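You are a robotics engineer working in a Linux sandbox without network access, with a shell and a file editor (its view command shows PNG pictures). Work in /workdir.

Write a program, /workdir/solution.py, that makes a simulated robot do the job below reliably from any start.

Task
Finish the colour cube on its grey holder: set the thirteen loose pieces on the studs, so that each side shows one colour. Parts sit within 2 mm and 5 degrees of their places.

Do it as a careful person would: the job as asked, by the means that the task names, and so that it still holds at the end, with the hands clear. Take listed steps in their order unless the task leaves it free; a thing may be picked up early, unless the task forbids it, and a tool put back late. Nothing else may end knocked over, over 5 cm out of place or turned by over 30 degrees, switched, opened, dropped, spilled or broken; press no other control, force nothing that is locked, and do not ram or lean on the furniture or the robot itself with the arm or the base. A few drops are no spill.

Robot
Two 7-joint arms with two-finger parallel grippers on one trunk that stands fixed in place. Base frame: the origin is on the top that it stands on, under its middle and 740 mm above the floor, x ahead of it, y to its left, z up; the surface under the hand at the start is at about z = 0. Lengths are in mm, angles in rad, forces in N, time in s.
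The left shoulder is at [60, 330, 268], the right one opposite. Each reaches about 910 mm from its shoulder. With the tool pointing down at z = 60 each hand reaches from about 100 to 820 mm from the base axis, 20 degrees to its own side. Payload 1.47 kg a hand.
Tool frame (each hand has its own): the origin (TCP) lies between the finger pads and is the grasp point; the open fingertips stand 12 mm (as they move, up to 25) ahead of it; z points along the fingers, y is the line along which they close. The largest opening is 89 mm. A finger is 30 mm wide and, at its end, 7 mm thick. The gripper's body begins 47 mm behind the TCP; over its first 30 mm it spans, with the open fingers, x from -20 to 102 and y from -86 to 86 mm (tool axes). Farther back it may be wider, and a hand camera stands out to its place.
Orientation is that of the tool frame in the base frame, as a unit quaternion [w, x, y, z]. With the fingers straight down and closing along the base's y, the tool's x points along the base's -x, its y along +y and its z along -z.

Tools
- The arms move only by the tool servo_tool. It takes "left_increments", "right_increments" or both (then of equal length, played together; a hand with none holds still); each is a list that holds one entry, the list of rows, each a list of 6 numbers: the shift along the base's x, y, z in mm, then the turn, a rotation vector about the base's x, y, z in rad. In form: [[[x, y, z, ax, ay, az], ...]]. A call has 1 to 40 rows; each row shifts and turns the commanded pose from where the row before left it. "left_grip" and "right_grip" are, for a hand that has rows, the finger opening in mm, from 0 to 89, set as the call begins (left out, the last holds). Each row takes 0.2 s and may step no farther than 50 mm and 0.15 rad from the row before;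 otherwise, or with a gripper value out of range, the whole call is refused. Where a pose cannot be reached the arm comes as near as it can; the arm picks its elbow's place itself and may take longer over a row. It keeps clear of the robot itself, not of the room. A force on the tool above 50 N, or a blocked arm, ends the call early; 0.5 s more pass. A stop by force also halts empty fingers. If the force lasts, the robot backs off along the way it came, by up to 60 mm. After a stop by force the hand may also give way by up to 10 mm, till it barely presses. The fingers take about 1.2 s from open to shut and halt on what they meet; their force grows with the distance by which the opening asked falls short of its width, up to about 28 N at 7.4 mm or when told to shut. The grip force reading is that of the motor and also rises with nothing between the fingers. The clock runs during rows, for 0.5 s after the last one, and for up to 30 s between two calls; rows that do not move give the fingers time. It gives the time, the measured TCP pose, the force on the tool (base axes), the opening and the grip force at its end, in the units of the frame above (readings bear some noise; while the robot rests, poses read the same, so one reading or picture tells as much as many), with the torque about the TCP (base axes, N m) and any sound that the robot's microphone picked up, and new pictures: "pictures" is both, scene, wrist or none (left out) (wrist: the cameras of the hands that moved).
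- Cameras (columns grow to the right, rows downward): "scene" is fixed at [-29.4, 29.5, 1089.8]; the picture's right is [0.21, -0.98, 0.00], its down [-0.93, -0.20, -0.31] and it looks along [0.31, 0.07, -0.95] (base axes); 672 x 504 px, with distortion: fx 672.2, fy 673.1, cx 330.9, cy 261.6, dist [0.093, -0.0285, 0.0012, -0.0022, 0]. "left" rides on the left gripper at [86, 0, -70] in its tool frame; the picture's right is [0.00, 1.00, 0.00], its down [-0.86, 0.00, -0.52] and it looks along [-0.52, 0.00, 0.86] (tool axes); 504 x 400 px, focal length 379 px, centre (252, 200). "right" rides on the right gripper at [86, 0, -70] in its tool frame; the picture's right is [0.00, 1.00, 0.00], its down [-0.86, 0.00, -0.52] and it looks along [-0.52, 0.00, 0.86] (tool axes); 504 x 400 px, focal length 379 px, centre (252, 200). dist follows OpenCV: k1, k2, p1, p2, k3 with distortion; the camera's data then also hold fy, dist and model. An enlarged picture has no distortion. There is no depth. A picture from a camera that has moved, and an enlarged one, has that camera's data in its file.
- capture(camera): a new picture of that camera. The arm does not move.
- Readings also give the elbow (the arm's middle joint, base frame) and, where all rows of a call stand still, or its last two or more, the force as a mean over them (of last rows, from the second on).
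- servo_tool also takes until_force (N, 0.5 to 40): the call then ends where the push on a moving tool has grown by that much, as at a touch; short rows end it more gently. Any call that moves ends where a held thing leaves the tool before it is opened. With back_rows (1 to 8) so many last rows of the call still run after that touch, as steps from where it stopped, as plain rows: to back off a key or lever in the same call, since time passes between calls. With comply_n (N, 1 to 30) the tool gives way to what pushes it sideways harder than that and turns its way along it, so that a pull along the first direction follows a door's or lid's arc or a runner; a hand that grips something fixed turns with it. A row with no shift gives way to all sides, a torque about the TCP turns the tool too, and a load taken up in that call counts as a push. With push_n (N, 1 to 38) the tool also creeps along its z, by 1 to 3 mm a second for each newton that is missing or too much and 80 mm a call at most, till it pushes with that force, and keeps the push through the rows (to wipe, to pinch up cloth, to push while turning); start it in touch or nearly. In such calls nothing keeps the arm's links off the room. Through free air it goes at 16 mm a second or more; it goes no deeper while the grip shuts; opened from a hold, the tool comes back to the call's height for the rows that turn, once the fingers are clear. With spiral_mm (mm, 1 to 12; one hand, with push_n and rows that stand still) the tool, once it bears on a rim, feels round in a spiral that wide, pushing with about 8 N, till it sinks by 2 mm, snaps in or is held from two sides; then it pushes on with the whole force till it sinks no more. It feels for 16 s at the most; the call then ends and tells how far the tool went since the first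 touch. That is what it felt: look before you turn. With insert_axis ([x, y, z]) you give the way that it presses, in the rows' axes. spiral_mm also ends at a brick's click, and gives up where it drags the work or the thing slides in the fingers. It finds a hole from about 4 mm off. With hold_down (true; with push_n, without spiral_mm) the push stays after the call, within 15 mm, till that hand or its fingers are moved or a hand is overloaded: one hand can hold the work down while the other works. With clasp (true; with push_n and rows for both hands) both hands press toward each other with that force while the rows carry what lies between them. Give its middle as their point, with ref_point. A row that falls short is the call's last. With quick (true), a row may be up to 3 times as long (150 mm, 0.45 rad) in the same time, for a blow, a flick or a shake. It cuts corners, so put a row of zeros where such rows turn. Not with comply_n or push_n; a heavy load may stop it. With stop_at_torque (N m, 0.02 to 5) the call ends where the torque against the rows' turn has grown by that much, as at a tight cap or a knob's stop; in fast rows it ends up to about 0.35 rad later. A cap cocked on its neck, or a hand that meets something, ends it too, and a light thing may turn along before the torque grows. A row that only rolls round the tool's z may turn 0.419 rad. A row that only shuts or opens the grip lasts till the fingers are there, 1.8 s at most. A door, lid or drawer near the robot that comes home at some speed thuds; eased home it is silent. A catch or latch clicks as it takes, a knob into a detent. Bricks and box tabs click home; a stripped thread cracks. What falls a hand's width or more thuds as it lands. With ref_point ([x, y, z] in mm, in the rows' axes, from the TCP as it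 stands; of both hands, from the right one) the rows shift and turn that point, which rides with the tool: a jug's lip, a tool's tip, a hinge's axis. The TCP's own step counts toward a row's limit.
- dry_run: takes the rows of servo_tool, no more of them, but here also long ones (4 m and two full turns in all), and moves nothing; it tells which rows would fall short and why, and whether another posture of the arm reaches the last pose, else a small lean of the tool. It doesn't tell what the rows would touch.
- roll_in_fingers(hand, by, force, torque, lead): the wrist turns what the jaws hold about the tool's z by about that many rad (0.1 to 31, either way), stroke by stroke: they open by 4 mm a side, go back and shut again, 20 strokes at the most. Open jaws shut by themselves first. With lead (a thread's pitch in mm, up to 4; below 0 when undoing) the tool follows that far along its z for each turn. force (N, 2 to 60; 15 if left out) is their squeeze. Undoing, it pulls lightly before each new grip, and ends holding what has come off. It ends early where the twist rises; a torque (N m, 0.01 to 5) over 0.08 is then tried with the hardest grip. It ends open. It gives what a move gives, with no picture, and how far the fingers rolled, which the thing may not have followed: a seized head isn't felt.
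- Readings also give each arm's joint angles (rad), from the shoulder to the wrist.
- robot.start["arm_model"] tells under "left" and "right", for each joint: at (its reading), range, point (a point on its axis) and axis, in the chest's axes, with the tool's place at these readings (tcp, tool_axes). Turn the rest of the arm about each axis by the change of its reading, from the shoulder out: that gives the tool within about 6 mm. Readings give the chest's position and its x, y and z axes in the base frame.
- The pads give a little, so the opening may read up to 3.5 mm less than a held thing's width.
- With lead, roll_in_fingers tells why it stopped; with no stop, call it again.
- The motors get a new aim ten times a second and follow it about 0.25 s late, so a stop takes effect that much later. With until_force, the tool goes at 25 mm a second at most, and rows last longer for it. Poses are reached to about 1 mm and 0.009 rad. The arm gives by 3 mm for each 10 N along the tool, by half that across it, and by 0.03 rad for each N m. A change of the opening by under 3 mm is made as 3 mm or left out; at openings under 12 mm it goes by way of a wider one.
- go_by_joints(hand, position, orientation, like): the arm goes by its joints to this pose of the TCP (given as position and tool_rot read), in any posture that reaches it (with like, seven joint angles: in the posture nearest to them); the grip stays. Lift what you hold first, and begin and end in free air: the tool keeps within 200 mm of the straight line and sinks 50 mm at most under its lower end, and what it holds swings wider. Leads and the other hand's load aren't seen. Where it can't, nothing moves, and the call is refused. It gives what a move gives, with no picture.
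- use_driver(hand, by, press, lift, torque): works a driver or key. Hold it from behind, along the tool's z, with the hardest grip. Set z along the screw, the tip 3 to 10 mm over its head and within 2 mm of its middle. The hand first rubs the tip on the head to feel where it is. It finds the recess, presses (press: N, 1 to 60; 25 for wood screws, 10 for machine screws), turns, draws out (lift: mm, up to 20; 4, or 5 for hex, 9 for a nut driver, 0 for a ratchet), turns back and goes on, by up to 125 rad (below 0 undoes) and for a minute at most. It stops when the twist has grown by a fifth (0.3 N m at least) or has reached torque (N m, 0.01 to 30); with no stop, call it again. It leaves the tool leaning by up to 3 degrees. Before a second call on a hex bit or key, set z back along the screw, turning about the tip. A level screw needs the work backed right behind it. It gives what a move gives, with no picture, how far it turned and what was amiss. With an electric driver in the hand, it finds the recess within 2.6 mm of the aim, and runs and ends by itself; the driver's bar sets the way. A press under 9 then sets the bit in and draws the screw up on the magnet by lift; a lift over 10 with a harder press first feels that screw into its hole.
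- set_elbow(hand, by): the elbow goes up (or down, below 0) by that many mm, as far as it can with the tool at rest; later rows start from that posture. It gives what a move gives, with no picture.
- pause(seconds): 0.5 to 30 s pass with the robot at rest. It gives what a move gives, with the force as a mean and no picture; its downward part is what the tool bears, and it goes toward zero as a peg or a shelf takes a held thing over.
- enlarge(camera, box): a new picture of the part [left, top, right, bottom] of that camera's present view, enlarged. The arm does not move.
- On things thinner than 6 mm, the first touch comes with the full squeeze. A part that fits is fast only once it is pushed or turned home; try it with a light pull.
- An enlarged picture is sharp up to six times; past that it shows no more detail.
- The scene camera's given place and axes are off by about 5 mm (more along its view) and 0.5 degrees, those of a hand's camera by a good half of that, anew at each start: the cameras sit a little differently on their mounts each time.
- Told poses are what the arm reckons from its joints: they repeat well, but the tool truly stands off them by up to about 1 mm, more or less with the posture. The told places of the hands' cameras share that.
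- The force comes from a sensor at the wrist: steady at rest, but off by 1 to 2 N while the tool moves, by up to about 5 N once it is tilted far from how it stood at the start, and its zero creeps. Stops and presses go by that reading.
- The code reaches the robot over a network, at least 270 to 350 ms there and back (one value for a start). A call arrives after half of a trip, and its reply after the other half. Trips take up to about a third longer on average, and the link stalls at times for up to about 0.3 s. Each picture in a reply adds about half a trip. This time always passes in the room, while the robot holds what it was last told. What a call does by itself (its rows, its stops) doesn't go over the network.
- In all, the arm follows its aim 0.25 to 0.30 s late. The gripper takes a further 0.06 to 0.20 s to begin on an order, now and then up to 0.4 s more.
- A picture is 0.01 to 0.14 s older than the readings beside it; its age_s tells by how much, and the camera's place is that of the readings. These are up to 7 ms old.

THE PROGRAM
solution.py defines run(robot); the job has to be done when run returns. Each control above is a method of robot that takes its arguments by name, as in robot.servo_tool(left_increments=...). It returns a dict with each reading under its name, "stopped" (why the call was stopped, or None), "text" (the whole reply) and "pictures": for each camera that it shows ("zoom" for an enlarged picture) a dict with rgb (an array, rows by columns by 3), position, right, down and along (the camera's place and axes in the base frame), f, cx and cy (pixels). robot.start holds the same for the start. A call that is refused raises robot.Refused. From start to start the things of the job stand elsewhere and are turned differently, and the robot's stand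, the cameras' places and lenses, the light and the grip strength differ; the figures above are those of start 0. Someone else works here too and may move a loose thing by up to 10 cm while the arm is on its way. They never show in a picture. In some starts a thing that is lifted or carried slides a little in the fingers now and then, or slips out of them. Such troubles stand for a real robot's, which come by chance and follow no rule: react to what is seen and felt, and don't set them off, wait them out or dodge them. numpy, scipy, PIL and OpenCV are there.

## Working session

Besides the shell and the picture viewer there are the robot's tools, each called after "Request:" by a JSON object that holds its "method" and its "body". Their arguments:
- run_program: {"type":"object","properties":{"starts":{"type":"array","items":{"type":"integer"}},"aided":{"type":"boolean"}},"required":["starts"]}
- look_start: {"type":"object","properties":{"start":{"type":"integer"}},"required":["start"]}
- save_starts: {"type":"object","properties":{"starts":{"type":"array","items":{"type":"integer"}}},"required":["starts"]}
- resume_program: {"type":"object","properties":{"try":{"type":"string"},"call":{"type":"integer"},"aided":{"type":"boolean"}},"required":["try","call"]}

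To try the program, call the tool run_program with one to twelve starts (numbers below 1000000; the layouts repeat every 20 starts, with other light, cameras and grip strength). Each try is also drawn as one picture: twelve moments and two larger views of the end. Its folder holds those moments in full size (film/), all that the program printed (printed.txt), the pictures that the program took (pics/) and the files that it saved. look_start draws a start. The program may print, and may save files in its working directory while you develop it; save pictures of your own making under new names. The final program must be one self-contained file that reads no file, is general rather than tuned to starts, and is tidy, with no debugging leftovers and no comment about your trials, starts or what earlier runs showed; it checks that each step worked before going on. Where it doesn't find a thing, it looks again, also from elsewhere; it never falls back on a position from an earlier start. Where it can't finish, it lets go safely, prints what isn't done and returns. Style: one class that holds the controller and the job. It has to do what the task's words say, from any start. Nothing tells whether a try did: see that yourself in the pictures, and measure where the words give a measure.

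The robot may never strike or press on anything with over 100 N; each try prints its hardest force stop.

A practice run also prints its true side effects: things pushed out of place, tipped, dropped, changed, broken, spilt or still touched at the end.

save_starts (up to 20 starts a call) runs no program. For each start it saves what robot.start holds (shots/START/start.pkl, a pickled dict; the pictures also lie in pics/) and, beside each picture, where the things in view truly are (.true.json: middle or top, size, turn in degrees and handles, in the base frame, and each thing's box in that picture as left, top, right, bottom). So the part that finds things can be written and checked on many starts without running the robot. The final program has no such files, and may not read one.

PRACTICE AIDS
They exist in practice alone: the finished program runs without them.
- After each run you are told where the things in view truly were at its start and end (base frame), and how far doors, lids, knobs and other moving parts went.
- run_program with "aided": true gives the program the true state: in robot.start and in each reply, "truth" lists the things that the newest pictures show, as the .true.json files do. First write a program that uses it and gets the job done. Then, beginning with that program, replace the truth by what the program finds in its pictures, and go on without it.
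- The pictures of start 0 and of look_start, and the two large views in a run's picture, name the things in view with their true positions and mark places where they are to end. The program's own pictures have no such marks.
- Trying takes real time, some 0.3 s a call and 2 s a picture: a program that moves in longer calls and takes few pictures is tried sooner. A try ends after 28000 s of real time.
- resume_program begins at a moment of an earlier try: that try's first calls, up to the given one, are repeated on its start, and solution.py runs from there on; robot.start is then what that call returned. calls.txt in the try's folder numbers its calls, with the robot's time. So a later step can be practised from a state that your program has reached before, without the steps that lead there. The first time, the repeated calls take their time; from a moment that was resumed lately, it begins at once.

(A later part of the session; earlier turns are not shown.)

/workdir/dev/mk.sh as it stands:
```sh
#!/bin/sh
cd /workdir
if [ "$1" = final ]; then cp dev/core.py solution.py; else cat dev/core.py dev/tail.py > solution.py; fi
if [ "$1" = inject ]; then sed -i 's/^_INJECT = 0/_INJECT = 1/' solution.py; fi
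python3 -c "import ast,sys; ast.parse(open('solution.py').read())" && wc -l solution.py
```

```bash
cd /workdir && grep -E "passed its limit|leant|blocked|REFUSED|EXC" runs/022_*/trace.txt | cut -c1-220 | head -20; echo ---; grep -c overhang runs/022_*/trace.txt; echo ---; grep -E "dry " runs/022_*/trace.txt | cut -c1-240 | head; python3 dev/t_upper.py 2>&1 | cut -c1-170 | head -24
```

```text
runs/022_start202/trace.txt:[335 651] REFUSED go_by_joints ['swing', 'travel', 'pick'] it found no way there; nothing moved
runs/022_start202/trace.txt:[336 651] REFUSED go_by_joints ['swing', 'travel', 'pick'] it found no way there; nothing moved
runs/022_start211/trace.txt:[121 212] REFUSED go_by_joints ['swing', 'travel', 'pick'] it found no way there; nothing moved
runs/022_start211/trace.txt:[122 212] REFUSED go_by_joints ['swing', 'travel', 'pick'] it found no way there; nothing moved
runs/022_start211/trace.txt:[124 212] REFUSED go_by_joints ['swing', 'travel', 'pick'] it found no way there; nothing moved
runs/022_start211/trace.txt:[125 212] REFUSED go_by_joints ['swing', 'travel', 'pick'] it found no way there; nothing moved
runs/022_start211/trace.txt:[380 706] REFUSED go_by_joints ['swing', 'travel', 'set_down'] it found no way there; nothing moved
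runs/022_start211/trace.txt:[381 706] REFUSED go_by_joints ['swing', 'travel', 'set_down'] it found no way there; nothing moved
runs/022_start211/trace.txt:[404 751] REFUSED go_by_joints ['swing', 'travel', 'set_down'] it found no way there; nothing moved
runs/022_start211/trace.txt:[405 751] REFUSED go_by_joints ['swing', 'travel', 'set_down'] it found no way there; nothing moved
runs/022_start211/trace.txt:[472 873] REFUSED go_by_joints ['swing', 'travel', 'pick'] it found no way there; nothing moved
runs/022_start301/trace.txt:[35 76] REFUSED go_by_joints ['swing', 'travel', 'calibrate'] it found no way there; nothing moved
runs/022_start301/trace.txt:[36 76] REFUSED go_by_joints ['swing', 'travel', 'calibrate'] it found no way there; nothing moved
runs/022_start303/trace.txt:[157 279] REFUSED go_by_joints ['swing', 'travel', 'pick'] it found no way there; nothing moved
runs/022_start303/trace.txt:[158 279] REFUSED go_by_joints ['swing', 'travel', 'pick'] it found no way there; nothing moved
runs/022_start305/trace.txt:[133 225] REFUSED go_by_joints ['swing', 'travel', 'set_down'] it found no way there; nothing moved
runs/022_start305/trace.txt:[134 225] REFUSED go_by_joints ['swing', 'travel', 'set_down'] it found no way there; nothing moved
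runs/022_start305/trace.txt:[135 225] REFUSED go_by_joints ['swing', 'travel', 'set_down'] it found no way there; nothing moved
runs/022_start305/trace.txt:[136 225] REFUSED go_by_joints ['swing', 'travel', 'set_down'] it found no way there; nothing moved
runs/022_start307/trace.txt:[136 248] REFUSED go_by_joints ['swing', 'travel', 'pick'] it found no way there; nothing moved
---
runs/022_start202/trace.txt:1
runs/022_start211/trace.txt:66
runs/022_start301/trace.txt:131
runs/022_start303/trace.txt:1
runs/022_start305/trace.txt:3
runs/022_start307/trace.txt:8
runs/022_start310/trace.txt:0
runs/022_start315/trace.txt:62
runs/022_start317/trace.txt:24
runs/022_start318/trace.txt:14
---
runs/022_start202/trace.txt:[334 651] dry ['travel', 'pick', 'handle'] right hand would fall short: row 22, 23 (row 22: the arm would meet the other arm; short by 7.0 mm and 0.035 rad; another posture of the arm reaches the last pose)
runs/022_start202/trace.txt:[338 657] dry ['travel', 'pick', 'handle'] right hand would fall short: row 1, 2 (row 1: the arm would meet the other arm; short by 119.0 mm and 0.0 rad; another posture of the arm reaches the last pose)
runs/022_start211/trace.txt:[120 212] dry ['travel', 'pick', 'handle'] right hand would fall short: row 22, 23, 24, 25 (row 22: the arm would meet the other arm; short by 26.0 mm and 0.035 rad; another posture of the arm reaches the last po
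runs/022_start211/trace.txt:[123 212] dry ['travel', 'pick', 'handle'] right hand would fall short: row 22, 23, 24, 25 (row 22: the arm would meet the other arm; short by 26.0 mm and 0.017 rad; another posture of the arm reaches the last po
runs/022_start301/trace.txt:[33 73] dry ['travel', 'calibrate', 'prepare'] left hand would fall short: row 14 (row 14: the arm would meet the other arm; short by 109.0 mm and 0.0 rad; another posture of the arm reaches the last pose)
runs/022_start303/trace.txt:[155 279] dry ['travel', 'pick', 'handle'] left hand would fall short: row 1, 2 (row 1: the arm would meet the robot's body; short by 19.0 mm and 0.0 rad; no clear posture reaches the last pose from here; it does
runs/022_start303/trace.txt:[156 279] dry ['travel', 'pick', 'handle'] left hand would fall short: row 2, 3, 4, 5, 6, 7, 8, 9 (row 2: the arm would meet the other arm; short by 0.0 mm and 0.209 rad; no clear posture reaches the last pose fr
runs/022_start307/trace.txt:[110 188] dry ['travel', 'pick', 'handle'] right hand would fall short: row 19 (row 19: the arm would meet the robot's body; short by 17.0 mm and 0.0 rad; no clear posture reaches the last pose from here; it does
runs/022_start307/trace.txt:[112 199] dry ['travel', 'pick', 'handle'] right hand would fall short: row 2 (row 2: the arm would meet the robot's body; short by 18.0 mm and 0.0 rad; no clear posture reaches the last pose from here; it does w
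runs/022_start307/trace.txt:[114 204] dry ['travel', 'pick', 'handle'] left hand would fall short: row 18 (row 18: the arm would meet the robot's body; short by 18.0 mm and 0.0 rad; no clear posture reaches the last pose from here; it does 
598 -9 021_start211 425 ['swing', 'travel', 'pick'] [ 45. 163. 224.] [ 1.74 -0.81  0.06  2.68 -0.08  1.6   2.67]
597 -13 015_start1 876 ['move', 'swing', 'survey'] [276.  58. 224.] [ 1.15 -0.63  0.25  2.88 -1.23  0.94  2.11]
524 -88 022_start211 48 ['move', 'swing', 'survey'] [171.   2. 225.] [ 1.89 -0.5  -0.57  2.45 -0.29  1.14 -2.42]
520 -92 022_start315 611 ['move', 'swing', 'travel'] [102.  99. 225.] [ 1.08 -0.53  0.25  2.49  0.12  1.52 -0.05]
520 -91 022_start317 285 ['swing', 'survey', 'advance'] [179.  20. 280.] [ 1.19 -0.5   0.01  2.36  0.01  1.28 -1.95]
514 -100 022_start301 351 ['swing', 'survey', 'advance'] [180. -30. 280.] [ 0.78 -0.37  0.41  2.23  0.14  1.26 -2.02]
512 -93 017_start1 481 ['swing', 'survey', 'advance'] [180. -30. 280.] [ 0.76 -0.37  0.42  2.23  0.15  1.26 -2.02]
507 -106 019_start31 421 ['move', 'swing', 'travel'] [ 64. 174. 225.] [ 0.74 -0.63  0.26  2.62  0.37  1.81 -2.86]
506 -110 015_start15 220 ['swing', 'survey', 'advance'] [208.  19. 280.] [ 1.11 -0.46  0.01  2.33  0.    1.27 -2.02]
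506 -104 018_start25 85 ['swing', 'survey', 'advance'] [179.  70. 280.] [ 1.15 -0.67  0.    2.48 -0.    1.34 -2.  ]
505 -106 019_start51 393 ['move', 'swing', 'travel'] [ 66. 173. 225.] [ 0.75 -0.62  0.25  2.62  0.36  1.81 -2.86]
504 -107 017_start11 490 ['move', 'swing', 'travel'] [ 65. 174. 225.] [ 0.74 -0.62  0.26  2.62  0.36  1.81 -2.86]
504 -112 020_start119 331 ['swing', 'travel', 'pick'] [147. 258. 225.] [ 1.16 -0.92  0.03  2.76 -0.2   1.8  -0.43]
504 -106 021_start212 324 ['swing', 'survey', 'advance'] [179.  70. 279.] [ 1.11 -0.67  0.03  2.48  0.01  1.34 -0.44]

550 -70 021_start202 784 ['move', 'set_down', 'handle'] [336. 424.  43.] [590.28 590.28 547.18]
483 -120 021_start213 143 ['move', 'swing', 'travel'] [353. 229. 225.] [423.87 423.87 353.74]
479 -130 021_start212 167 ['move', 'swing', 'travel'] [344. 276. 225.] [469.64 469.64 405.29]
468 -140 020_start102 1 ['move', 'prepare', 'build'] [418. 508. 292.] [473.44 473.44 508.06]
462 -150 022_start211 412 ['move', 'swing', 'park'] [342. 267. 226.] [402.03 402.03 360.51]
454 -157 022_start317 245 ['move', 'swing', 'survey'] [376. 201. 225.] [395.17 395.17 323.5 ]
452 -155 018_start50 326 ['move', 'travel', 'pick'] [238. 415.  76.] [492.75 492.75 492.33]
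450 -160 015_start1 170 ['move', 'travel', 'pick'] [359. 332. 358.] [340.21 340.21 330.33]
[[ 60.  330.    0. ]
```

View /workdir/runs/022_start318/film.png

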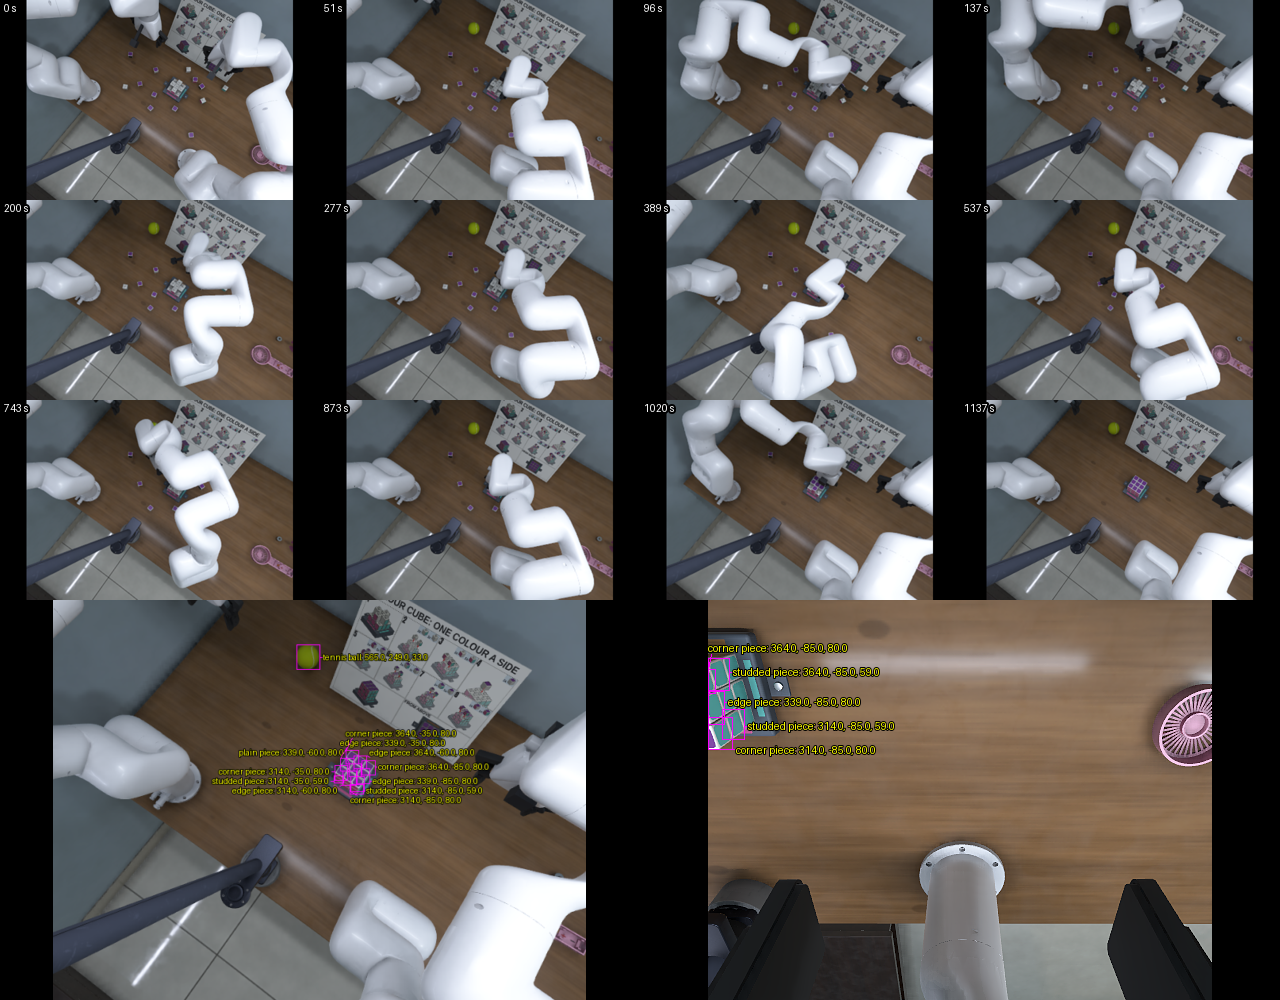

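```bash
cd /workdir && grep -E "passed its limit|leant|blocked|EXC" runs/022_*/trace.txt | cut -c1-220 | head -20; echo ---; grep -h overhang runs/022_start301/trace.txt | awk '{print $1,$5,$6,$7,$8}' | sort | uniq -c | sort -rn | head -8;  grep -h overhang runs/022_start301/trace.txt | head -5; python3 -m pyflakes dev/core.py 2>&1 | head; cat runs/022_start318/printed.txt | head -5; ls runs/022_start318
```

```text
---
     12 [540 ['swing', 'survey', 'advance', 'build']
     12 [270 ['swing', 'travel', 'pick', 'handle']
      7 [430 ['swing', 'survey', 'advance', 'build']
      6 [74 ['swing', 'park', 'use', 'survey']
      6 [709 ['swing', 'travel', 'pick', 'handle']
      6 [411 ['swing', 'survey', 'advance', 'build']
      6 [26 ['swing', 'travel', 'calibrate', 'prepare']
      4 [610 ['swing', 'park', 'use', 'travel']
[2 3]    overhang 16.66 ['swing', 'park', 'prepare', 'build']
[2 3]    overhang 7.86 ['swing', 'park', 'prepare', 'build']
[2 3]    overhang 4.77 ['swing', 'park', 'prepare', 'build']
[3 6]    overhang 4.25 ['swing', 'park', 'prepare', 'build']
[26 62]    overhang 6.18 ['reachable', 'travel', 'calibrate', 'prepare']
python3.13: No module named pyflakes
The cube is finished.
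[169 299] DROP at [-20.5 -26.8 124. ] built 2
[196 353] pick ((-1, -1, 1), 'right', 4, (0, 1.08)) [210.7 -75.8  34.4] True [-4.  0. 22.] 0
[212 389] DROP at [-17.2 -49.4 123.5] built 2
[233 433] pick ((-1, -1, 1), 'right', 4, (-0.35, 0.87)) [ 357.3 -223.9   31.7] True [-4.  0. 22.] 0
calls.txt
film
film.png
moves.pkl
pics
printed.txt
solution.py
trace.txt
views.pkl
```

```bash
cd /workdir && for s in 301 315 211; do echo == $s; grep -h "overhang.*park" runs/022_start$s/trace.txt | awk '{printf "%s %s | ", $1,$4} END{print ""}'; done; awk -F'[][ ]' '$2>=72 && $2<=80' runs/022_start301/trace.txt | cut -c1-200; grep -h "wall" runs/022_start301/trace.txt | awk '{print $NF}' | uniq -c
```

```text
== 301
[2 16.66 | [2 7.86 | [2 4.77 | [3 4.25 | [74 29.01 | [74 18.81 | [74 15.03 | [74 15.19 | [74 1.56 | [74 2.71 | [75 6.01 | [143 25.56 | [143 10.72 | [143 3.89 | [143 15.19 | [144 6.01 | [270 6.01 | [356 34.13 | [356 18.71 | [356 11.68 | [356 15.19 | [357 6.01 | [371 6.01 | [411 16.96 | [411 5.67 | [411 3.13 | [411 15.19 | [412 6.01 | [437 16.84 | [544 6.01 | [610 29.56 | [610 15.01 | [610 8.41 | [610 15.19 | [611 6.01 | [709 6.01 | 
== 315
[553 1.96 | 
== 211
[494 10.03 | 
[72 129]   examine [306.5 136.2  12.3] [306.5 136.5  12.3] ,,B,.,UU, 1.0 corn [-0.5 -0.5 -0.3] yaw 169.0 tilt 0
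[73 129]   examine [339.5 266.1  12.5] [339.6 266.4  12.3] K,,,B,.., 1.0 stud [ 0.4 -1.4  4.7] yaw 178.0 tilt 0
[74 129]   examine [330.1  -9.9  12.3] [330.7 -10.   12.2] T,,,.,..., 0.98 stud [-0.7 -1.   4.8] yaw 61.0 tilt 0
[74 129] observed 10 known 3 of 13 chance 4.17
[74 129]    overhang 29.01 ['swing', 'park', 'use', 'survey']
[74 129]    overhang 18.81 ['swing', 'park', 'use', 'survey']
[74 129]    overhang 15.03 ['swing', 'park', 'use', 'survey']
[74 129]    overhang 15.19 ['swing', 'park', 'use', 'survey']
[74 129]    overhang 1.56 ['swing', 'park', 'use', 'survey']
[74 129]    overhang 2.71 ['swing', 'park', 'use', 'survey']
[75 136]    swing/park/use left [459.9, 197.3, 360.1] o 88.8 F [-0.5, 0.0, -0.3]  
[75 136]    overhang 6.01 ['swing', 'park', 'use', 'survey']
[76 138]    swing/park/use left [359.7, 329.9, 360.2] o 88.8 F [-0.3, -0.1, -0.1]  
[77 140]    swing/survey/advance right [339.1, -509.7, 279.8] o 88.8 F [-0.2, 0.0, 0.0]  
[78 140]    wall 504.0
[79 140]   examine [ 476.2 -131.5   12.3] [ 475.6 -130.2   12.2] ,.,.,,UU, 1.0 edge [ 0.4 -1.8 -0.2] yaw 59.0 tilt 0
[80 140]   examine [ 201.5 -199.6   12.4] [ 200.2 -197.7   12. ] .,,.,.,UU, 1.0 plai [ 1.8 -1.3 -0. ] yaw 145.0 tilt 0
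     53 504.0
```

```bash
cd /workdir && python3 - <<'EOF'
import ast,collections
src=open('dev/core.py').read(); t=ast.parse(src)
names=collections.Counter()
for n in ast.walk(t):
    if isinstance(n,ast.Name) and isinstance(n.ctx,ast.Load): names[n.id]+=1
    if isinstance(n,ast.Attribute) and isinstance(n.ctx,ast.Load): names[n.attr]+=1
for n in ast.walk(t):
    if isinstance(n,(ast.FunctionDef,ast.ClassDef)) and not names[n.name]: print('unused def',n.name)
    if isinstance(n,ast.Attribute) and isinstance(n.ctx,ast.Store) and not names[n.attr]: print('unused attr',n.attr)
    if isinstance(n,(ast.Import,ast.ImportFrom)):
        for a in n.names:
            if not names[a.asname or a.name]: print('unused import',a.name)
for n in t.body:
    if isinstance(n,ast.Assign):
        for x in ast.walk(n.targets[0]):
            if isinstance(x,ast.Name) and not names[x.id]: print('unused const',x.id)
for f in ast.walk(t):
    if isinstance(f,ast.FunctionDef):
        loads={x.id for x in ast.walk(f) if isinstance(x,ast.Name) and isinstance(x.ctx,ast.Load)}
        for x in ast.walk(f):
            if isinstance(x,ast.Name) and isinstance(x.ctx,ast.Store) and x.id not in loads and x.id!='_': print('unused local',f.name,x.id)
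        for a in f.args.args:
            if a.arg not in loads: print('unused arg',f.name,a.arg)
EOF
sh dev/mk.sh
```

```text
unused def __init__
unused local overview free
unused local overview free
1485 solution.py
```

Request:
{"method": "run_program", "body": {"starts": [320,321,324,326,328,329,331,332,333,334,336,339], "aided": true}}

```text
start 320: the program ran to its end; ended at 681 s after 393 calls; force stops 0; side effects: none; picture: runs/023_start320/film.png
truly, at the start (base frame, mm): studded piece middle [311.0, -48.0, 17.0], turned -98.0 degrees; studded piece middle [191.0, 179.0, 17.0], turned -126.0 degrees; studded piece middle [395.0, -46.0, 17.0], turned -90.0 degrees; studded piece middle [199.0, 258.0, 17.0], turned -97.0 degrees; plain piece middle [158.0, -17.0, 12.0], turned 147.0 degrees; edge piece middle [314.0, 409.0, 12.0], turned 108.0 degrees; edge piece middle [367.0, 215.0, 12.0], turned -174.0 degrees; edge piece middle [445.0, 94.0, 12.0], turned 74.0 degrees; edge piece middle [278.0, 484.0, 12.0], turned 1.0 degrees; corner piece middle [333.0, -193.0, 12.0], turned -87.0 degrees; corner piece middle [206.0, 37.0, 12.0], turned 26.0 degrees; corner piece middle [523.0, -196.0, 12.0], turned -1.0 degrees; corner piece middle [463.0, -14.0, 12.0], turned 169.0 degrees; tennis ball middle [513.0, 383.0, 33.0], turned 62.0 degrees; cube leaflet middle [633.0, 90.0, 133.0], turned -90.0 degrees
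truly, at the end (base frame, mm): studded piece middle [364.0, 115.0, 59.0], turned -90.0 degrees; studded piece middle [364.0, 65.0, 59.0], turned -90.0 degrees; studded piece middle [314.0, 65.0, 59.0], turned -91.0 degrees; studded piece middle [314.0, 115.0, 59.0], turned -90.0 degrees; plain piece middle [339.0, 90.0, 80.0], turned -90.0 degrees; edge piece middle [364.0, 90.0, 80.0], turned -90.0 degrees; edge piece middle [314.0, 90.0, 80.0], turned -90.0 degrees; edge piece middle [339.0, 115.0, 80.0], turned -90.0 degrees; edge piece middle [339.0, 65.0, 80.0], turned -90.0 degrees; corner piece middle [364.0, 115.0, 80.0], turned -90.0 degrees; corner piece middle [364.0, 65.0, 80.0], turned -91.0 degrees; corner piece middle [314.0, 65.0, 80.0], turned -91.0 degrees; corner piece middle [313.0, 115.0, 80.0], turned -90.0 degrees; tennis ball middle [513.0, 383.0, 33.0], turned 62.0 degrees; fan motor middle [419.0, -490.0, 11.0], turned -90.0 degrees; fan shell middle [297.0, -510.0, 11.0], turned -87.0 degrees
The cube is finished.
[393 681] END open [] pics 116 real 815

start 321: the program ran to its end; ended at 840 s after 474 calls; force stops 0; side effects: none; picture: runs/023_start321/film.png
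truly, at the start (base frame, mm): studded piece middle [340.0, 265.0, 17.0], turned 178.0 degrees; studded piece middle [330.0, -11.0, 17.0], turned 61.0 degrees; studded piece middle [175.0, -422.0, 17.0], turned 75.0 degrees; studded piece middle [249.0, 88.0, 17.0], turned -123.0 degrees; plain piece middle [202.0, -199.0, 12.0], turned 145.0 degrees; edge piece middle [252.0, -36.0, 12.0], turned 75.0 degrees; edge piece middle [428.0, 18.0, 12.0], turned -134.0 degrees; edge piece middle [346.0, -466.0, 12.0], turned -174.0 degrees; edge piece middle [476.0, -132.0, 12.0], turned 59.0 degrees; corner piece middle [349.0, -259.0, 12.0], turned -40.0 degrees; corner piece middle [306.0, 136.0, 12.0], turned 169.0 degrees; corner piece middle [282.0, -180.0, 12.0], turned 5.0 degrees; corner piece middle [191.0, -291.0, 12.0], turned -159.0 degrees; cube leaflet middle [633.0, -110.0, 133.0], turned -90.0 degrees; tennis ball middle [532.0, 159.0, 33.0], turned 108.0 degrees
truly, at the end (base frame, mm): studded piece middle [364.0, -85.0, 59.0], turned -90.0 degrees; studded piece middle [364.0, -135.0, 59.0], turned -90.0 degrees; studded piece middle [314.0, -135.0, 59.0], turned -90.0 degrees; studded piece middle [314.0, -85.0, 59.0], turned -90.0 degrees; plain piece middle [339.0, -110.0, 80.0], turned 179.0 degrees; edge piece middle [364.0, -110.0, 80.0], turned -90.0 degrees; edge piece middle [314.0, -110.0, 80.0], turned -90.0 degrees; edge piece middle [339.0, -85.0, 80.0], turned -90.0 degrees; edge piece middle [339.0, -135.0, 80.0], turned -90.0 degrees; corner piece middle [364.0, -85.0, 80.0], turned -90.0 degrees; corner piece middle [364.0, -135.0, 80.0], turned -90.0 degrees; corner piece middle [314.0, -135.0, 80.0], turned -90.0 degrees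; corner piece middle [314.0, -84.0, 80.0], turned -90.0 degrees; tennis ball middle [532.0, 159.0, 33.0], turned 108.0 degrees; cube leaflet middle [633.0, -110.0, 133.0], turned -90.0 degrees
The cube is finished.
[179 305] STOP ['move', 'travel', 'place'] [345.6, -300.5, 85.4] stopped in row 9 (right hand): the held thing left the tool; the comma
[474 840] END open [] pics 139 real 970

start 324: the program ran to its end; ended at 752 s after 424 calls; force stops 0; side effects: none; picture: runs/023_start324/film.png
truly, at the start (base frame, mm): studded piece middle [219.0, -68.0, 17.0], turned 119.0 degrees; studded piece middle [202.0, 2.0, 17.0], turned -25.0 degrees; studded piece middle [269.0, -411.0, 17.0], turned -87.0 degrees; studded piece middle [342.0, -162.0, 17.0], turned -32.0 degrees; plain piece middle [432.0, 32.0, 12.0], turned 123.0 degrees; edge piece middle [384.0, 115.0, 12.0], turned 79.0 degrees; edge piece middle [412.0, -336.0, 12.0], turned 75.0 degrees; edge piece middle [336.0, -209.0, 12.0], turned -78.0 degrees; edge piece middle [411.0, -154.0, 12.0], turned 168.0 degrees; corner piece middle [338.0, 60.0, 12.0], turned -120.0 degrees; corner piece middle [454.0, 282.0, 12.0], turned -115.0 degrees; corner piece middle [296.0, 151.0, 12.0], turned -109.0 degrees; corner piece middle [286.0, -232.0, 12.0], turned 20.0 degrees; fan motor middle [419.0, -640.0, 11.0], turned -90.0 degrees; fan rotor middle [434.0, -735.0, 10.0], turned -90.0 degrees; cube leaflet middle [588.0, -99.0, 133.0], turned -89.0 degrees
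truly, at the end (base frame, mm): studded piece middle [364.0, -35.0, 59.0], turned -90.0 degrees; studded piece middle [364.0, -85.0, 59.0], turned -90.0 degrees; studded piece middle [314.0, -85.0, 59.0], turned -91.0 degrees; studded piece middle [314.0, -35.0, 59.0], turned -90.0 degrees; plain piece middle [339.0, -60.0, 80.0], turned -91.0 degrees; edge piece middle [364.0, -60.0, 80.0], turned -89.0 degrees; edge piece middle [314.0, -60.0, 80.0], turned -90.0 degrees; edge piece middle [339.0, -35.0, 80.0], turned -90.0 degrees; edge piece middle [339.0, -85.0, 80.0], turned -90.0 degrees; corner piece middle [364.0, -35.0, 80.0], turned -90.0 degrees; corner piece middle [364.0, -85.0, 80.0], turned -90.0 degrees; corner piece middle [314.0, -85.0, 80.0], turned -90.0 degrees; corner piece middle [314.0, -35.0, 80.0], turned -90.0 degrees; tennis ball middle [558.0, 258.0, 33.0], turned 70.0 degrees; cube leaflet middle [588.0, -99.0, 133.0], turned -89.0 degrees
The cube is finished.
[129 231] pick ((1, -1, 1), 'right', 0, None) [202.2   2.4  42.4] False [ 0.  0. 30.] 0
[424 752] END open [] pics 130 real 918

start 326: the program ran to its end; ended at 720 s after 409 calls; force stops 0; side effects: none; picture: runs/023_start326/film.png
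truly, at the start (base frame, mm): studded piece middle [483.0, 397.0, 17.0], turned -161.0 degrees; studded piece middle [391.0, -275.0, 17.0], turned 106.0 degrees; studded piece middle [488.0, -84.0, 17.0], turned 50.0 degrees; studded piece middle [446.0, 222.0, 17.0], turned 179.0 degrees; plain piece middle [391.0, -124.0, 12.0], turned 161.0 degrees; edge piece middle [393.0, 221.0, 12.0], turned 25.0 degrees; edge piece middle [343.0, -53.0, 12.0], turned -90.0 degrees; edge piece middle [312.0, 226.0, 12.0], turned -84.0 degrees; edge piece middle [403.0, 284.0, 12.0], turned -50.0 degrees; corner piece middle [391.0, -13.0, 12.0], turned 49.0 degrees; corner piece middle [489.0, 321.0, 12.0], turned -50.0 degrees; corner piece middle [255.0, -145.0, 12.0], turned 109.0 degrees; corner piece middle [325.0, -104.0, 12.0], turned -132.0 degrees; cube leaflet middle [633.0, 90.0, 133.0], turned -90.0 degrees; tennis ball middle [575.0, 383.0, 33.0], turned 102.0 degrees
truly, at the end (base frame, mm): studded piece middle [364.0, 115.0, 59.0], turned -90.0 degrees; studded piece middle [364.0, 65.0, 59.0], turned -89.0 degrees; studded piece middle [314.0, 65.0, 59.0], turned -90.0 degrees; studded piece middle [314.0, 115.0, 59.0], turned -90.0 degrees; plain piece middle [339.0, 90.0, 80.0], turned -90.0 degrees; edge piece middle [364.0, 90.0, 80.0], turned -89.0 degrees; edge piece middle [314.0, 90.0, 80.0], turned -91.0 degrees; edge piece middle [339.0, 115.0, 80.0], turned -90.0 degrees; edge piece middle [339.0, 65.0, 80.0], turned -90.0 degrees; corner piece middle [364.0, 115.0, 80.0], turned -90.0 degrees; corner piece middle [364.0, 65.0, 80.0], turned -90.0 degrees; corner piece middle [314.0, 65.0, 80.0], turned -91.0 degrees; corner piece middle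 [315.0, 115.0, 80.0], turned -90.0 degrees; fan motor middle [419.0, -490.0, 11.0], turned -90.0 degrees; tennis ball middle [575.0, 383.0, 33.0], turned 102.0 degrees; fan shell middle [297.0, -510.0, 11.0], turned -87.0 degrees
The cube is finished.
[236 414] STOP ['move', 'travel', 'place'] [329.8, -18.2, 95.4] stopped in row 4 (left hand): the held thing left the tool; the comman
[409 720] END open [] pics 126 real 855

start 328: the program ran to its end; ended at 819 s after 444 calls; force stops 0; side effects: none; picture: runs/023_start328/film.png
truly, at the start (base frame, mm): studded piece middle [342.0, 345.0, 17.0], turned 134.0 degrees; studded piece middle [316.0, 126.0, 17.0], turned 89.0 degrees; studded piece middle [444.0, -25.0, 17.0], turned -149.0 degrees; studded piece middle [449.0, 25.0, 17.0], turned -124.0 degrees; plain piece middle [506.0, -27.0, 12.0], turned 8.0 degrees; edge piece middle [404.0, 148.0, 12.0], turned -6.0 degrees; edge piece middle [234.0, -163.0, 12.0], turned 126.0 degrees; edge piece middle [331.0, 242.0, 12.0], turned 94.0 degrees; corner piece middle [432.0, 79.0, 12.0], turned 166.0 degrees; corner piece middle [162.0, -269.0, 12.0], turned 139.0 degrees; corner piece middle [441.0, 266.0, 12.0], turned -14.0 degrees; cube leaflet middle [633.0, -10.0, 133.0], turned -90.0 degrees; tennis ball middle [491.0, 340.0, 33.0], turned 79.0 degrees
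truly, at the end (base frame, mm): studded piece middle [364.0, -35.0, 59.0], turned -89.0 degrees; studded piece middle [314.0, -35.0, 59.0], turned -90.0 degrees; studded piece middle [314.0, 15.0, 59.0], turned -90.0 degrees; plain piece middle [339.0, -10.0, 80.0], turned 179.0 degrees; edge piece middle [364.0, -10.0, 80.0], turned -90.0 degrees; edge piece middle [314.0, -10.0, 80.0], turned -90.0 degrees; edge piece middle [339.0, 15.0, 80.0], turned -91.0 degrees; edge piece middle [339.0, -35.0, 80.0], turned -90.0 degrees; corner piece middle [364.0, 15.0, 80.0], turned -90.0 degrees; corner piece middle [364.0, -35.0, 80.0], turned -89.0 degrees; corner piece middle [314.0, -35.0, 80.0], turned -89.0 degrees; corner piece middle [314.0, 16.0, 80.0], turned -90.0 degrees; tennis ball middle [491.0, 340.0, 33.0], turned 79.0 degrees; fan motor middle [419.0, -590.0, 11.0], turned -90.0 degrees
The cube is finished.
[373 691] pick ((-1, -1, 2), 'right', 2, (-0.55, -0.55)) [ 171.4 -257.7   36.7] False [ 0.  0. 29.] 0
[444 819] END open [] pics 132 real 944

start 329: the program ran to its end; ended at 816 s after 444 calls; force stops 0; side effects: none; picture: runs/023_start329/film.png
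truly, at the start (base frame, mm): studded piece middle [359.0, 45.0, 17.0], turned 36.0 degrees; studded piece middle [417.0, -154.0, 17.0], turned 158.0 degrees; studded piece middle [86.0, -163.0, 17.0], turned -118.0 degrees; plain piece middle [364.0, -298.0, 12.0], turned 111.0 degrees; edge piece middle [268.0, 130.0, 12.0], turned 119.0 degrees; edge piece middle [431.0, 23.0, 12.0], turned 62.0 degrees; edge piece middle [302.0, -292.0, 12.0], turned 149.0 degrees; edge piece middle [149.0, -88.0, 12.0], turned -12.0 degrees; corner piece middle [388.0, -98.0, 12.0], turned -140.0 degrees; corner piece middle [78.0, -68.0, 12.0], turned -56.0 degrees; corner piece middle [329.0, -208.0, 12.0], turned -124.0 degrees; cube leaflet middle [583.0, -155.0, 133.0], turned -91.0 degrees; tennis ball middle [514.0, 151.0, 33.0], turned 118.0 degrees
truly, at the end (base frame, mm): studded piece middle [314.0, -85.0, 59.0], turned -90.0 degrees; studded piece middle [314.0, -135.0, 59.0], turned -90.0 degrees; studded piece middle [264.0, -135.0, 59.0], turned -90.0 degrees; plain piece middle [289.0, -110.0, 80.0], turned -91.0 degrees; edge piece middle [314.0, -110.0, 80.0], turned -90.0 degrees; edge piece middle [264.0, -110.0, 80.0], turned -90.0 degrees; edge piece middle [289.0, -85.0, 80.0], turned -90.0 degrees; edge piece middle [289.0, -135.0, 80.0], turned -90.0 degrees; corner piece middle [314.0, -85.0, 80.0], turned -90.0 degrees; corner piece middle [314.0, -135.0, 80.0], turned -91.0 degrees; corner piece middle [264.0, -135.0, 80.0], turned -90.0 degrees; corner piece middle [264.0, -85.0, 80.0], turned -90.0 degrees; cube leaflet middle [583.0, -155.0, 133.0], turned -91.0 degrees; tennis ball middle [514.0, 151.0, 33.0], turned 118.0 degrees
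The cube is finished.
[444 816] END open [] pics 129 real 935

start 331: the program ran to its end; ended at 787 s after 467 calls; force stops 0; side effects: none; picture: runs/023_start331/film.png
truly, at the start (base frame, mm): studded piece middle [350.0, 322.0, 17.0], turned -142.0 degrees; studded piece middle [387.0, -132.0, 17.0], turned -8.0 degrees; studded piece middle [347.0, -228.0, 17.0], turned -82.0 degrees; studded piece middle [160.0, 31.0, 17.0], turned -90.0 degrees; plain piece middle [310.0, -326.0, 12.0], turned -166.0 degrees; edge piece middle [163.0, 80.0, 12.0], turned -116.0 degrees; edge piece middle [218.0, -304.0, 12.0], turned 41.0 degrees; edge piece middle [377.0, -82.0, 12.0], turned -85.0 degrees; edge piece middle [276.0, -193.0, 12.0], turned -106.0 degrees; corner piece middle [226.0, 76.0, 12.0], turned -124.0 degrees; corner piece middle [56.0, 180.0, 12.0], turned 147.0 degrees; corner piece middle [354.0, 44.0, 12.0], turned 124.0 degrees; corner piece middle [355.0, -182.0, 12.0], turned -18.0 degrees; cube leaflet middle [533.0, -60.0, 133.0], turned -90.0 degrees; tennis ball middle [432.0, 244.0, 33.0], turned 92.0 degrees
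truly, at the end (base frame, mm): studded piece middle [264.0, -35.0, 59.0], turned -90.0 degrees; studded piece middle [264.0, -85.0, 59.0], turned -90.0 degrees; studded piece middle [214.0, -85.0, 59.0], turned -90.0 degrees; studded piece middle [214.0, -35.0, 59.0], turned -89.0 degrees; plain piece middle [239.0, -60.0, 80.0], turned 0.0 degrees; edge piece middle [264.0, -60.0, 80.0], turned -90.0 degrees; edge piece middle [214.0, -60.0, 80.0], turned -90.0 degrees; edge piece middle [239.0, -35.0, 80.0], turned -90.0 degrees; edge piece middle [239.0, -85.0, 80.0], turned -90.0 degrees; corner piece middle [264.0, -35.0, 80.0], turned -90.0 degrees; corner piece middle [264.0, -85.0, 80.0], turned -90.0 degrees; corner piece middle [214.0, -85.0, 80.0], turned -90.0 degrees; corner piece middle [214.0, -35.0, 80.0], turned -89.0 degrees; tennis ball middle [432.0, 244.0, 33.0], turned 92.0 degrees; cube leaflet middle [533.0, -60.0, 133.0], turned -90.0 degrees
The cube is finished.
[467 787] END open [] pics 132 real 917

start 332: the program ran to its end; ended at 791 s after 446 calls; force stops 0; side effects: none; picture: runs/023_start332/film.png
truly, at the start (base frame, mm): studded piece middle [446.0, 245.0, 17.0], turned -67.0 degrees; studded piece middle [398.0, -132.0, 17.0], turned -7.0 degrees; studded piece middle [453.0, 20.0, 17.0], turned 174.0 degrees; studded piece middle [472.0, 85.0, 17.0], turned -109.0 degrees; plain piece middle [211.0, -233.0, 12.0], turned 128.0 degrees; edge piece middle [278.0, 88.0, 12.0], turned 105.0 degrees; edge piece middle [483.0, -332.0, 12.0], turned -13.0 degrees; edge piece middle [349.0, -189.0, 12.0], turned -163.0 degrees; edge piece middle [110.0, -25.0, 12.0], turned -113.0 degrees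; corner piece middle [456.0, -139.0, 12.0], turned -48.0 degrees; corner piece middle [247.0, -4.0, 12.0], turned 130.0 degrees; corner piece middle [359.0, 121.0, 12.0], turned 81.0 degrees; corner piece middle [425.0, 165.0, 12.0], turned 149.0 degrees; cube leaflet middle [633.0, 4.0, 133.0], turned -91.0 degrees; tennis ball middle [559.0, 300.0, 33.0], turned 67.0 degrees
truly, at the end (base frame, mm): studded piece middle [364.0, -35.0, 59.0], turned -89.0 degrees; studded piece middle [314.0, -35.0, 59.0], turned -90.0 degrees; studded piece middle [314.0, 15.0, 59.0], turned -90.0 degrees; plain piece middle [339.0, -10.0, 80.0], turned -90.0 degrees; edge piece middle [364.0, -10.0, 80.0], turned -91.0 degrees; edge piece middle [314.0, -10.0, 80.0], turned -90.0 degrees; edge piece middle [339.0, 15.0, 80.0], turned -90.0 degrees; edge piece middle [339.0, -35.0, 80.0], turned -89.0 degrees; corner piece middle [364.0, 15.0, 80.0], turned -90.0 degrees; corner piece middle [364.0, -35.0, 80.0], turned -89.0 degrees; corner piece middle [314.0, -35.0, 80.0], turned -90.0 degrees; corner piece middle [314.0, 15.0, 80.0], turned -90.0 degrees; tennis ball middle [559.0, 300.0, 33.0], turned 67.0 degrees; fan motor middle [419.0, -590.0, 11.0], turned -90.0 degrees
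The cube is finished.
[191 339] pick ((-1, 1, 1), 'right', 2, None) [470.6  86.3  41.9] False [ 0.  0. 30.] 0
[446 791] END open [] pics 144 real 966

start 333: the program ran to its end; ended at 787 s after 445 calls; force stops 0; side effects: none; picture: runs/023_start333/film.png
truly, at the start (base frame, mm): studded piece middle [451.0, 269.0, 17.0], turned -118.0 degrees; studded piece middle [226.0, 52.0, 17.0], turned 9.0 degrees; studded piece middle [212.0, -203.0, 17.0], turned 155.0 degrees; studded piece middle [417.0, 52.0, 17.0], turned 143.0 degrees; plain piece middle [452.0, -97.0, 12.0], turned -161.0 degrees; edge piece middle [427.0, 114.0, 12.0], turned 172.0 degrees; edge piece middle [477.0, 2.0, 12.0], turned -10.0 degrees; edge piece middle [146.0, -215.0, 12.0], turned 166.0 degrees; edge piece middle [373.0, -232.0, 12.0], turned 17.0 degrees; corner piece middle [389.0, -393.0, 12.0], turned -101.0 degrees; corner piece middle [176.0, 145.0, 12.0], turned -169.0 degrees; corner piece middle [271.0, -164.0, 12.0], turned -10.0 degrees; corner piece middle [347.0, 80.0, 12.0], turned 16.0 degrees; tennis ball middle [583.0, 214.0, 33.0], turned 99.0 degrees; cube leaflet middle [633.0, -60.0, 133.0], turned -90.0 degrees
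truly, at the end (base frame, mm): studded piece middle [364.0, -35.0, 59.0], turned -90.0 degrees; studded piece middle [364.0, -85.0, 59.0], turned -90.0 degrees; studded piece middle [314.0, -85.0, 59.0], turned -90.0 degrees; studded piece middle [314.0, -35.0, 59.0], turned -90.0 degrees; plain piece middle [339.0, -60.0, 80.0], turned 0.0 degrees; edge piece middle [364.0, -60.0, 80.0], turned -90.0 degrees; edge piece middle [314.0, -60.0, 80.0], turned -90.0 degrees; edge piece middle [339.0, -35.0, 80.0], turned -89.0 degrees; edge piece middle [339.0, -85.0, 80.0], turned -90.0 degrees; corner piece middle [364.0, -35.0, 80.0], turned -92.0 degrees; corner piece middle [364.0, -85.0, 80.0], turned -90.0 degrees; corner piece middle [314.0, -85.0, 80.0], turned -90.0 degrees; corner piece middle [314.0, -35.0, 80.0], turned -89.0 degrees; tennis ball middle [583.0, 214.0, 33.0], turned 99.0 degrees
The cube is finished.
[316 557] STOP ['move', 'travel', 'place'] [350.2, -136.2, 127.7] stopped in row 12 (right hand): the held thing left the tool; the comm
[445 787] END open [] pics 131 real 927

start 334: the program ran to its end; ended at 730 s after 409 calls; force stops 0; side effects: none; picture: runs/023_start334/film.png
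truly, at the start (base frame, mm): studded piece middle [403.0, -81.0, 17.0], turned 167.0 degrees; studded piece middle [366.0, 51.0, 17.0], turned -178.0 degrees; studded piece middle [448.0, -205.0, 17.0], turned -9.0 degrees; studded piece middle [172.0, -48.0, 17.0], turned -77.0 degrees; plain piece middle [308.0, -184.0, 12.0], turned -69.0 degrees; edge piece middle [76.0, 125.0, 12.0], turned -95.0 degrees; edge piece middle [378.0, -273.0, 12.0], turned 66.0 degrees; edge piece middle [192.0, -94.0, 12.0], turned 7.0 degrees; edge piece middle [116.0, -15.0, 12.0], turned 22.0 degrees; corner piece middle [432.0, 48.0, 12.0], turned 89.0 degrees; corner piece middle [394.0, 320.0, 12.0], turned 115.0 degrees; corner piece middle [107.0, 39.0, 12.0], turned -36.0 degrees; corner piece middle [333.0, 173.0, 12.0], turned -73.0 degrees; cube leaflet middle [583.0, -10.0, 133.0], turned -90.0 degrees; tennis ball middle [492.0, 310.0, 33.0], turned 65.0 degrees
truly, at the end (base frame, mm): studded piece middle [314.0, 15.0, 59.0], turned -88.0 degrees; studded piece middle [314.0, -35.0, 59.0], turned -89.0 degrees; studded piece middle [264.0, -35.0, 59.0], turned -90.0 degrees; studded piece middle [264.0, 15.0, 59.0], turned -90.0 degrees; plain piece middle [289.0, -10.0, 80.0], turned 90.0 degrees; edge piece middle [314.0, -10.0, 80.0], turned -90.0 degrees; edge piece middle [264.0, -10.0, 80.0], turned -90.0 degrees; edge piece middle [289.0, 15.0, 80.0], turned -89.0 degrees; edge piece middle [289.0, -35.0, 80.0], turned -90.0 degrees; corner piece middle [314.0, 15.0, 80.0], turned -89.0 degrees; corner piece middle [314.0, -35.0, 80.0], turned -89.0 degrees; corner piece middle [264.0, -35.0, 80.0], turned -91.0 degrees; corner piece middle [264.0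, 16.0, 80.0], turned -90.0 degrees; tennis ball middle [492.0, 310.0, 33.0], turned 65.0 degrees; fan motor middle [369.0, -590.0, 11.0], turned -90.0 degrees
The cube is finished.
[345 618] pick ((-1, -1, 2), 'left', 2, None) [105.5  37.   42.3] False [ 0.  0. 30.] 0
[409 730] END open [] pics 132 real 881

start 336: the program ran to its end; ended at 2816 s after 1300 calls; force stops 0; side effects: none; picture: runs/023_start336/film.png
truly, at the start (base frame, mm): studded piece middle [268.0, 138.0, 17.0], turned 115.0 degrees; studded piece middle [214.0, 141.0, 17.0], turned 134.0 degrees; studded piece middle [393.0, -330.0, 17.0], turned -46.0 degrees; studded piece middle [405.0, 190.0, 17.0], turned 110.0 degrees; plain piece middle [355.0, -210.0, 12.0], turned -1.0 degrees; edge piece middle [369.0, 86.0, 12.0], turned -118.0 degrees; edge piece middle [165.0, -284.0, 12.0], turned -148.0 degrees; edge piece middle [424.0, -242.0, 12.0], turned -58.0 degrees; edge piece middle [269.0, -121.0, 12.0], turned -91.0 degrees; corner piece middle [230.0, 53.0, 12.0], turned -173.0 degrees; corner piece middle [479.0, 109.0, 12.0], turned 105.0 degrees; corner piece middle [463.0, -53.0, 12.0], turned -20.0 degrees; cube leaflet middle [625.0, 22.0, 133.0], turned -92.0 degrees; tennis ball middle [557.0, 316.0, 33.0], turned 98.0 degrees
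truly, at the end (base frame, mm): studded piece middle [364.0, -35.0, 59.0], turned -90.0 degrees; studded piece middle [314.0, -35.0, 59.0], turned -90.0 degrees; studded piece middle [314.0, 15.0, 59.0], turned -90.0 degrees; plain piece middle [339.0, -10.0, 80.0], turned 180.0 degrees; edge piece middle [364.0, -10.0, 80.0], turned -89.0 degrees; edge piece middle [314.0, -10.0, 80.0], turned -90.0 degrees; edge piece middle [339.0, 15.0, 80.0], turned -90.0 degrees; edge piece middle [339.0, -35.0, 80.0], turned -90.0 degrees; corner piece middle [364.0, 15.0, 80.0], turned -90.0 degrees; corner piece middle [364.0, -41.0, 84.0], turned -90.0 degrees; corner piece middle [463.0, -53.0, 12.0], turned -20.0 degrees; corner piece middle [181.0, 344.0, 12.0], turned 5.0 degrees; tennis ball middle [557.0, 316.0, 33.0], turned 98.0 degrees; fan motor middle [419.0, -590.0, 11.0], turned -90.0 degrees
Stopped early: call budget.
Not done: the cells (x, y, layer) [(1, -1, 2), (-1, -1, 2), (-1, 1, 2)].
[845 1757] inspect 0 of 1
[889 1853] inspect 0 of 1
[931 1944] inspect 0 of 1
[973 2039] inspect 0 of 1
[1010 2126] inspect 0 of 1
[1030 2174] inspect 0 of 1
[1077 2287] inspect 0 of 1
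[1129 2407] inspect 0 of 1
[1174 2505] inspect 0 of 1
[1194 2554] inspect 0 of 1
[1238 2663] inspect 0 of 1
[1278 2762] inspect 0 of 1
[1300 2808] EXC ~~~~~~~~~~~~^^^^^^^^^^^^^^
  File "solution.py", line 1434, in _g
    t = time.process_time(); out = f(self, *a, **k); show(self, out, *a, **k); return out
                                   ~^^^^^^^^^^^^^^^
  File "solution.py", line 834, in examine
    view, screens = self.picture(hand, centre, 66), self.fingers(hand) + self.cube_boxes(hand)
                    ~~~~~~~~~~~~^^^^^^^^^^^^^^^^^^
  File "solution.py", line 1434, in _g
    t = time.process_time(); out = f(self, *a, **k); show(self, out, *a, **k); return out
                                   ~^^^^^^^^^^^^^^^
  File "solution.py", line 678, in picture
    picture = self.robot.enlarge(camera=hand, box=np.r_[corner, corner + size].astype(int).tolist())
  File "solution.py", line 1407, in _call
    if _L.n == 1300: raise RuntimeError("call budget")
                     ^^^^^^^^^^^^^^^^^^^^^^^^^^^^^^^^^
RuntimeError: call budget

[1301 2816] END open [(1, -1, 2), (-1, -1, 2), (-1, 1, 2)] pics 627 real 2758

start 339: the program ran to its end; ended at 883 s after 497 calls; force stops 0; side effects: none; picture: runs/023_start339/film.png
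truly, at the start (base frame, mm): studded piece middle [328.0, -321.0, 17.0], turned -76.0 degrees; studded piece middle [371.0, -69.0, 17.0], turned 7.0 degrees; studded piece middle [212.0, -17.0, 17.0], turned 167.0 degrees; plain piece middle [146.0, -95.0, 12.0], turned 41.0 degrees; edge piece middle [302.0, 204.0, 12.0], turned -102.0 degrees; edge piece middle [101.0, -175.0, 12.0], turned 31.0 degrees; edge piece middle [382.0, -335.0, 12.0], turned 120.0 degrees; corner piece middle [329.0, -178.0, 12.0], turned -22.0 degrees; corner piece middle [329.0, 161.0, 12.0], turned -84.0 degrees; corner piece middle [456.0, -226.0, 12.0], turned 141.0 degrees; corner piece middle [198.0, 123.0, 12.0], turned -166.0 degrees; tennis ball middle [443.0, 331.0, 33.0], turned 75.0 degrees; cube leaflet middle [583.0, 40.0, 133.0], turned -90.0 degrees
truly, at the end (base frame, mm): studded piece middle [314.0, 65.0, 59.0], turned -90.0 degrees; studded piece middle [314.0, 15.0, 59.0], turned -90.0 degrees; studded piece middle [264.0, 15.0, 59.0], turned -90.0 degrees; studded piece middle [264.0, 65.0, 59.0], turned -90.0 degrees; plain piece middle [289.0, 40.0, 80.0], turned 179.0 degrees; edge piece middle [314.0, 40.0, 80.0], turned -90.0 degrees; edge piece middle [264.0, 40.0, 80.0], turned -90.0 degrees; edge piece middle [289.0, 65.0, 80.0], turned -89.0 degrees; edge piece middle [289.0, 15.0, 80.0], turned -90.0 degrees; corner piece middle [314.0, 65.0, 80.0], turned -89.0 degrees; corner piece middle [314.0, 15.0, 80.0], turned -90.0 degrees; corner piece middle [264.0, 15.0, 80.0], turned -90.0 degrees; corner piece middle [264.0, 65.0, 80.0], turned -91.0 degrees; tennis ball middle [443.0, 331.0, 33.0], turned 75.0 degrees; fan motor middle [369.0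, -540.0, 11.0], turned -90.0 degrees; fan shell middle [247.0, -560.0, 11.0], turned -87.0 degrees
The cube is finished.
[105 189] STOP ['move', 'travel', 'place'] [246.2, 287.0, 84.8] stopped in row 5 (right hand): the held thing left the tool; the comma
[125 233] pick ((1, 1, 1), 'right', 1, None) [235.2 314.1  42.2] False [ 0.  0. 30.] 0
[203 377] pick ((-1, 1, 1), 'right', 1, None) [209.8 -17.1  42.1] False [ 0.  0. 30.] 0
[497 882] END open [] pics 141 real 1011
```

```bash
cd /workdir && grep -nE "check|lose|pick |place |inhand|inspect|perched" runs/023_start336/trace.txt | grep -v "   " | cut -c1-200 | sed -n 36,90p
```

```text
356:[322 567] place (1, 1, 2) True
361:[326 571] check (1, 1, 2) True corn [-0.2 -0.5 -0.5] yaw -90.0 tilt 0
369:[334 588] pick ((1, -1, 2), 'left', 3, None) [480.2 108.6  42.4] True [ 0.  0. 30.] 0
382:[345 607] place (1, -1, 2) True
387:[349 612] check (1, -1, 2) False corn [ 0.1 -6.2  3.6] yaw -90.0 tilt 24
389:[350 613] lose [392.2 -62.4 145.3] None
425:[377 668] inspect 0 of 1
497:[433 795] inspect 0 of 1
540:[466 877] inspect 0 of 1
595:[510 978] inspect 0 of 1
657:[560 1089] inspect 0 of 1
713:[603 1196] inspect 0 of 1
747:[628 1252] inspect 0 of 1
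809:[676 1359] inspect 0 of 1
870:[724 1469] inspect 0 of 1
918:[760 1562] inspect 0 of 1
978:[807 1668] inspect 0 of 1
1028:[845 1757] inspect 0 of 1
1085:[889 1853] inspect 0 of 1
1138:[931 1944] inspect 0 of 1
1191:[973 2039] inspect 0 of 1
1238:[1010 2126] inspect 0 of 1
1266:[1030 2174] inspect 0 of 1
1327:[1077 2287] inspect 0 of 1
1392:[1129 2407] inspect 0 of 1
1450:[1174 2505] inspect 0 of 1
1477:[1194 2554] inspect 0 of 1
1535:[1238 2663] inspect 0 of 1
1587:[1278 2762] inspect 0 of 1
```

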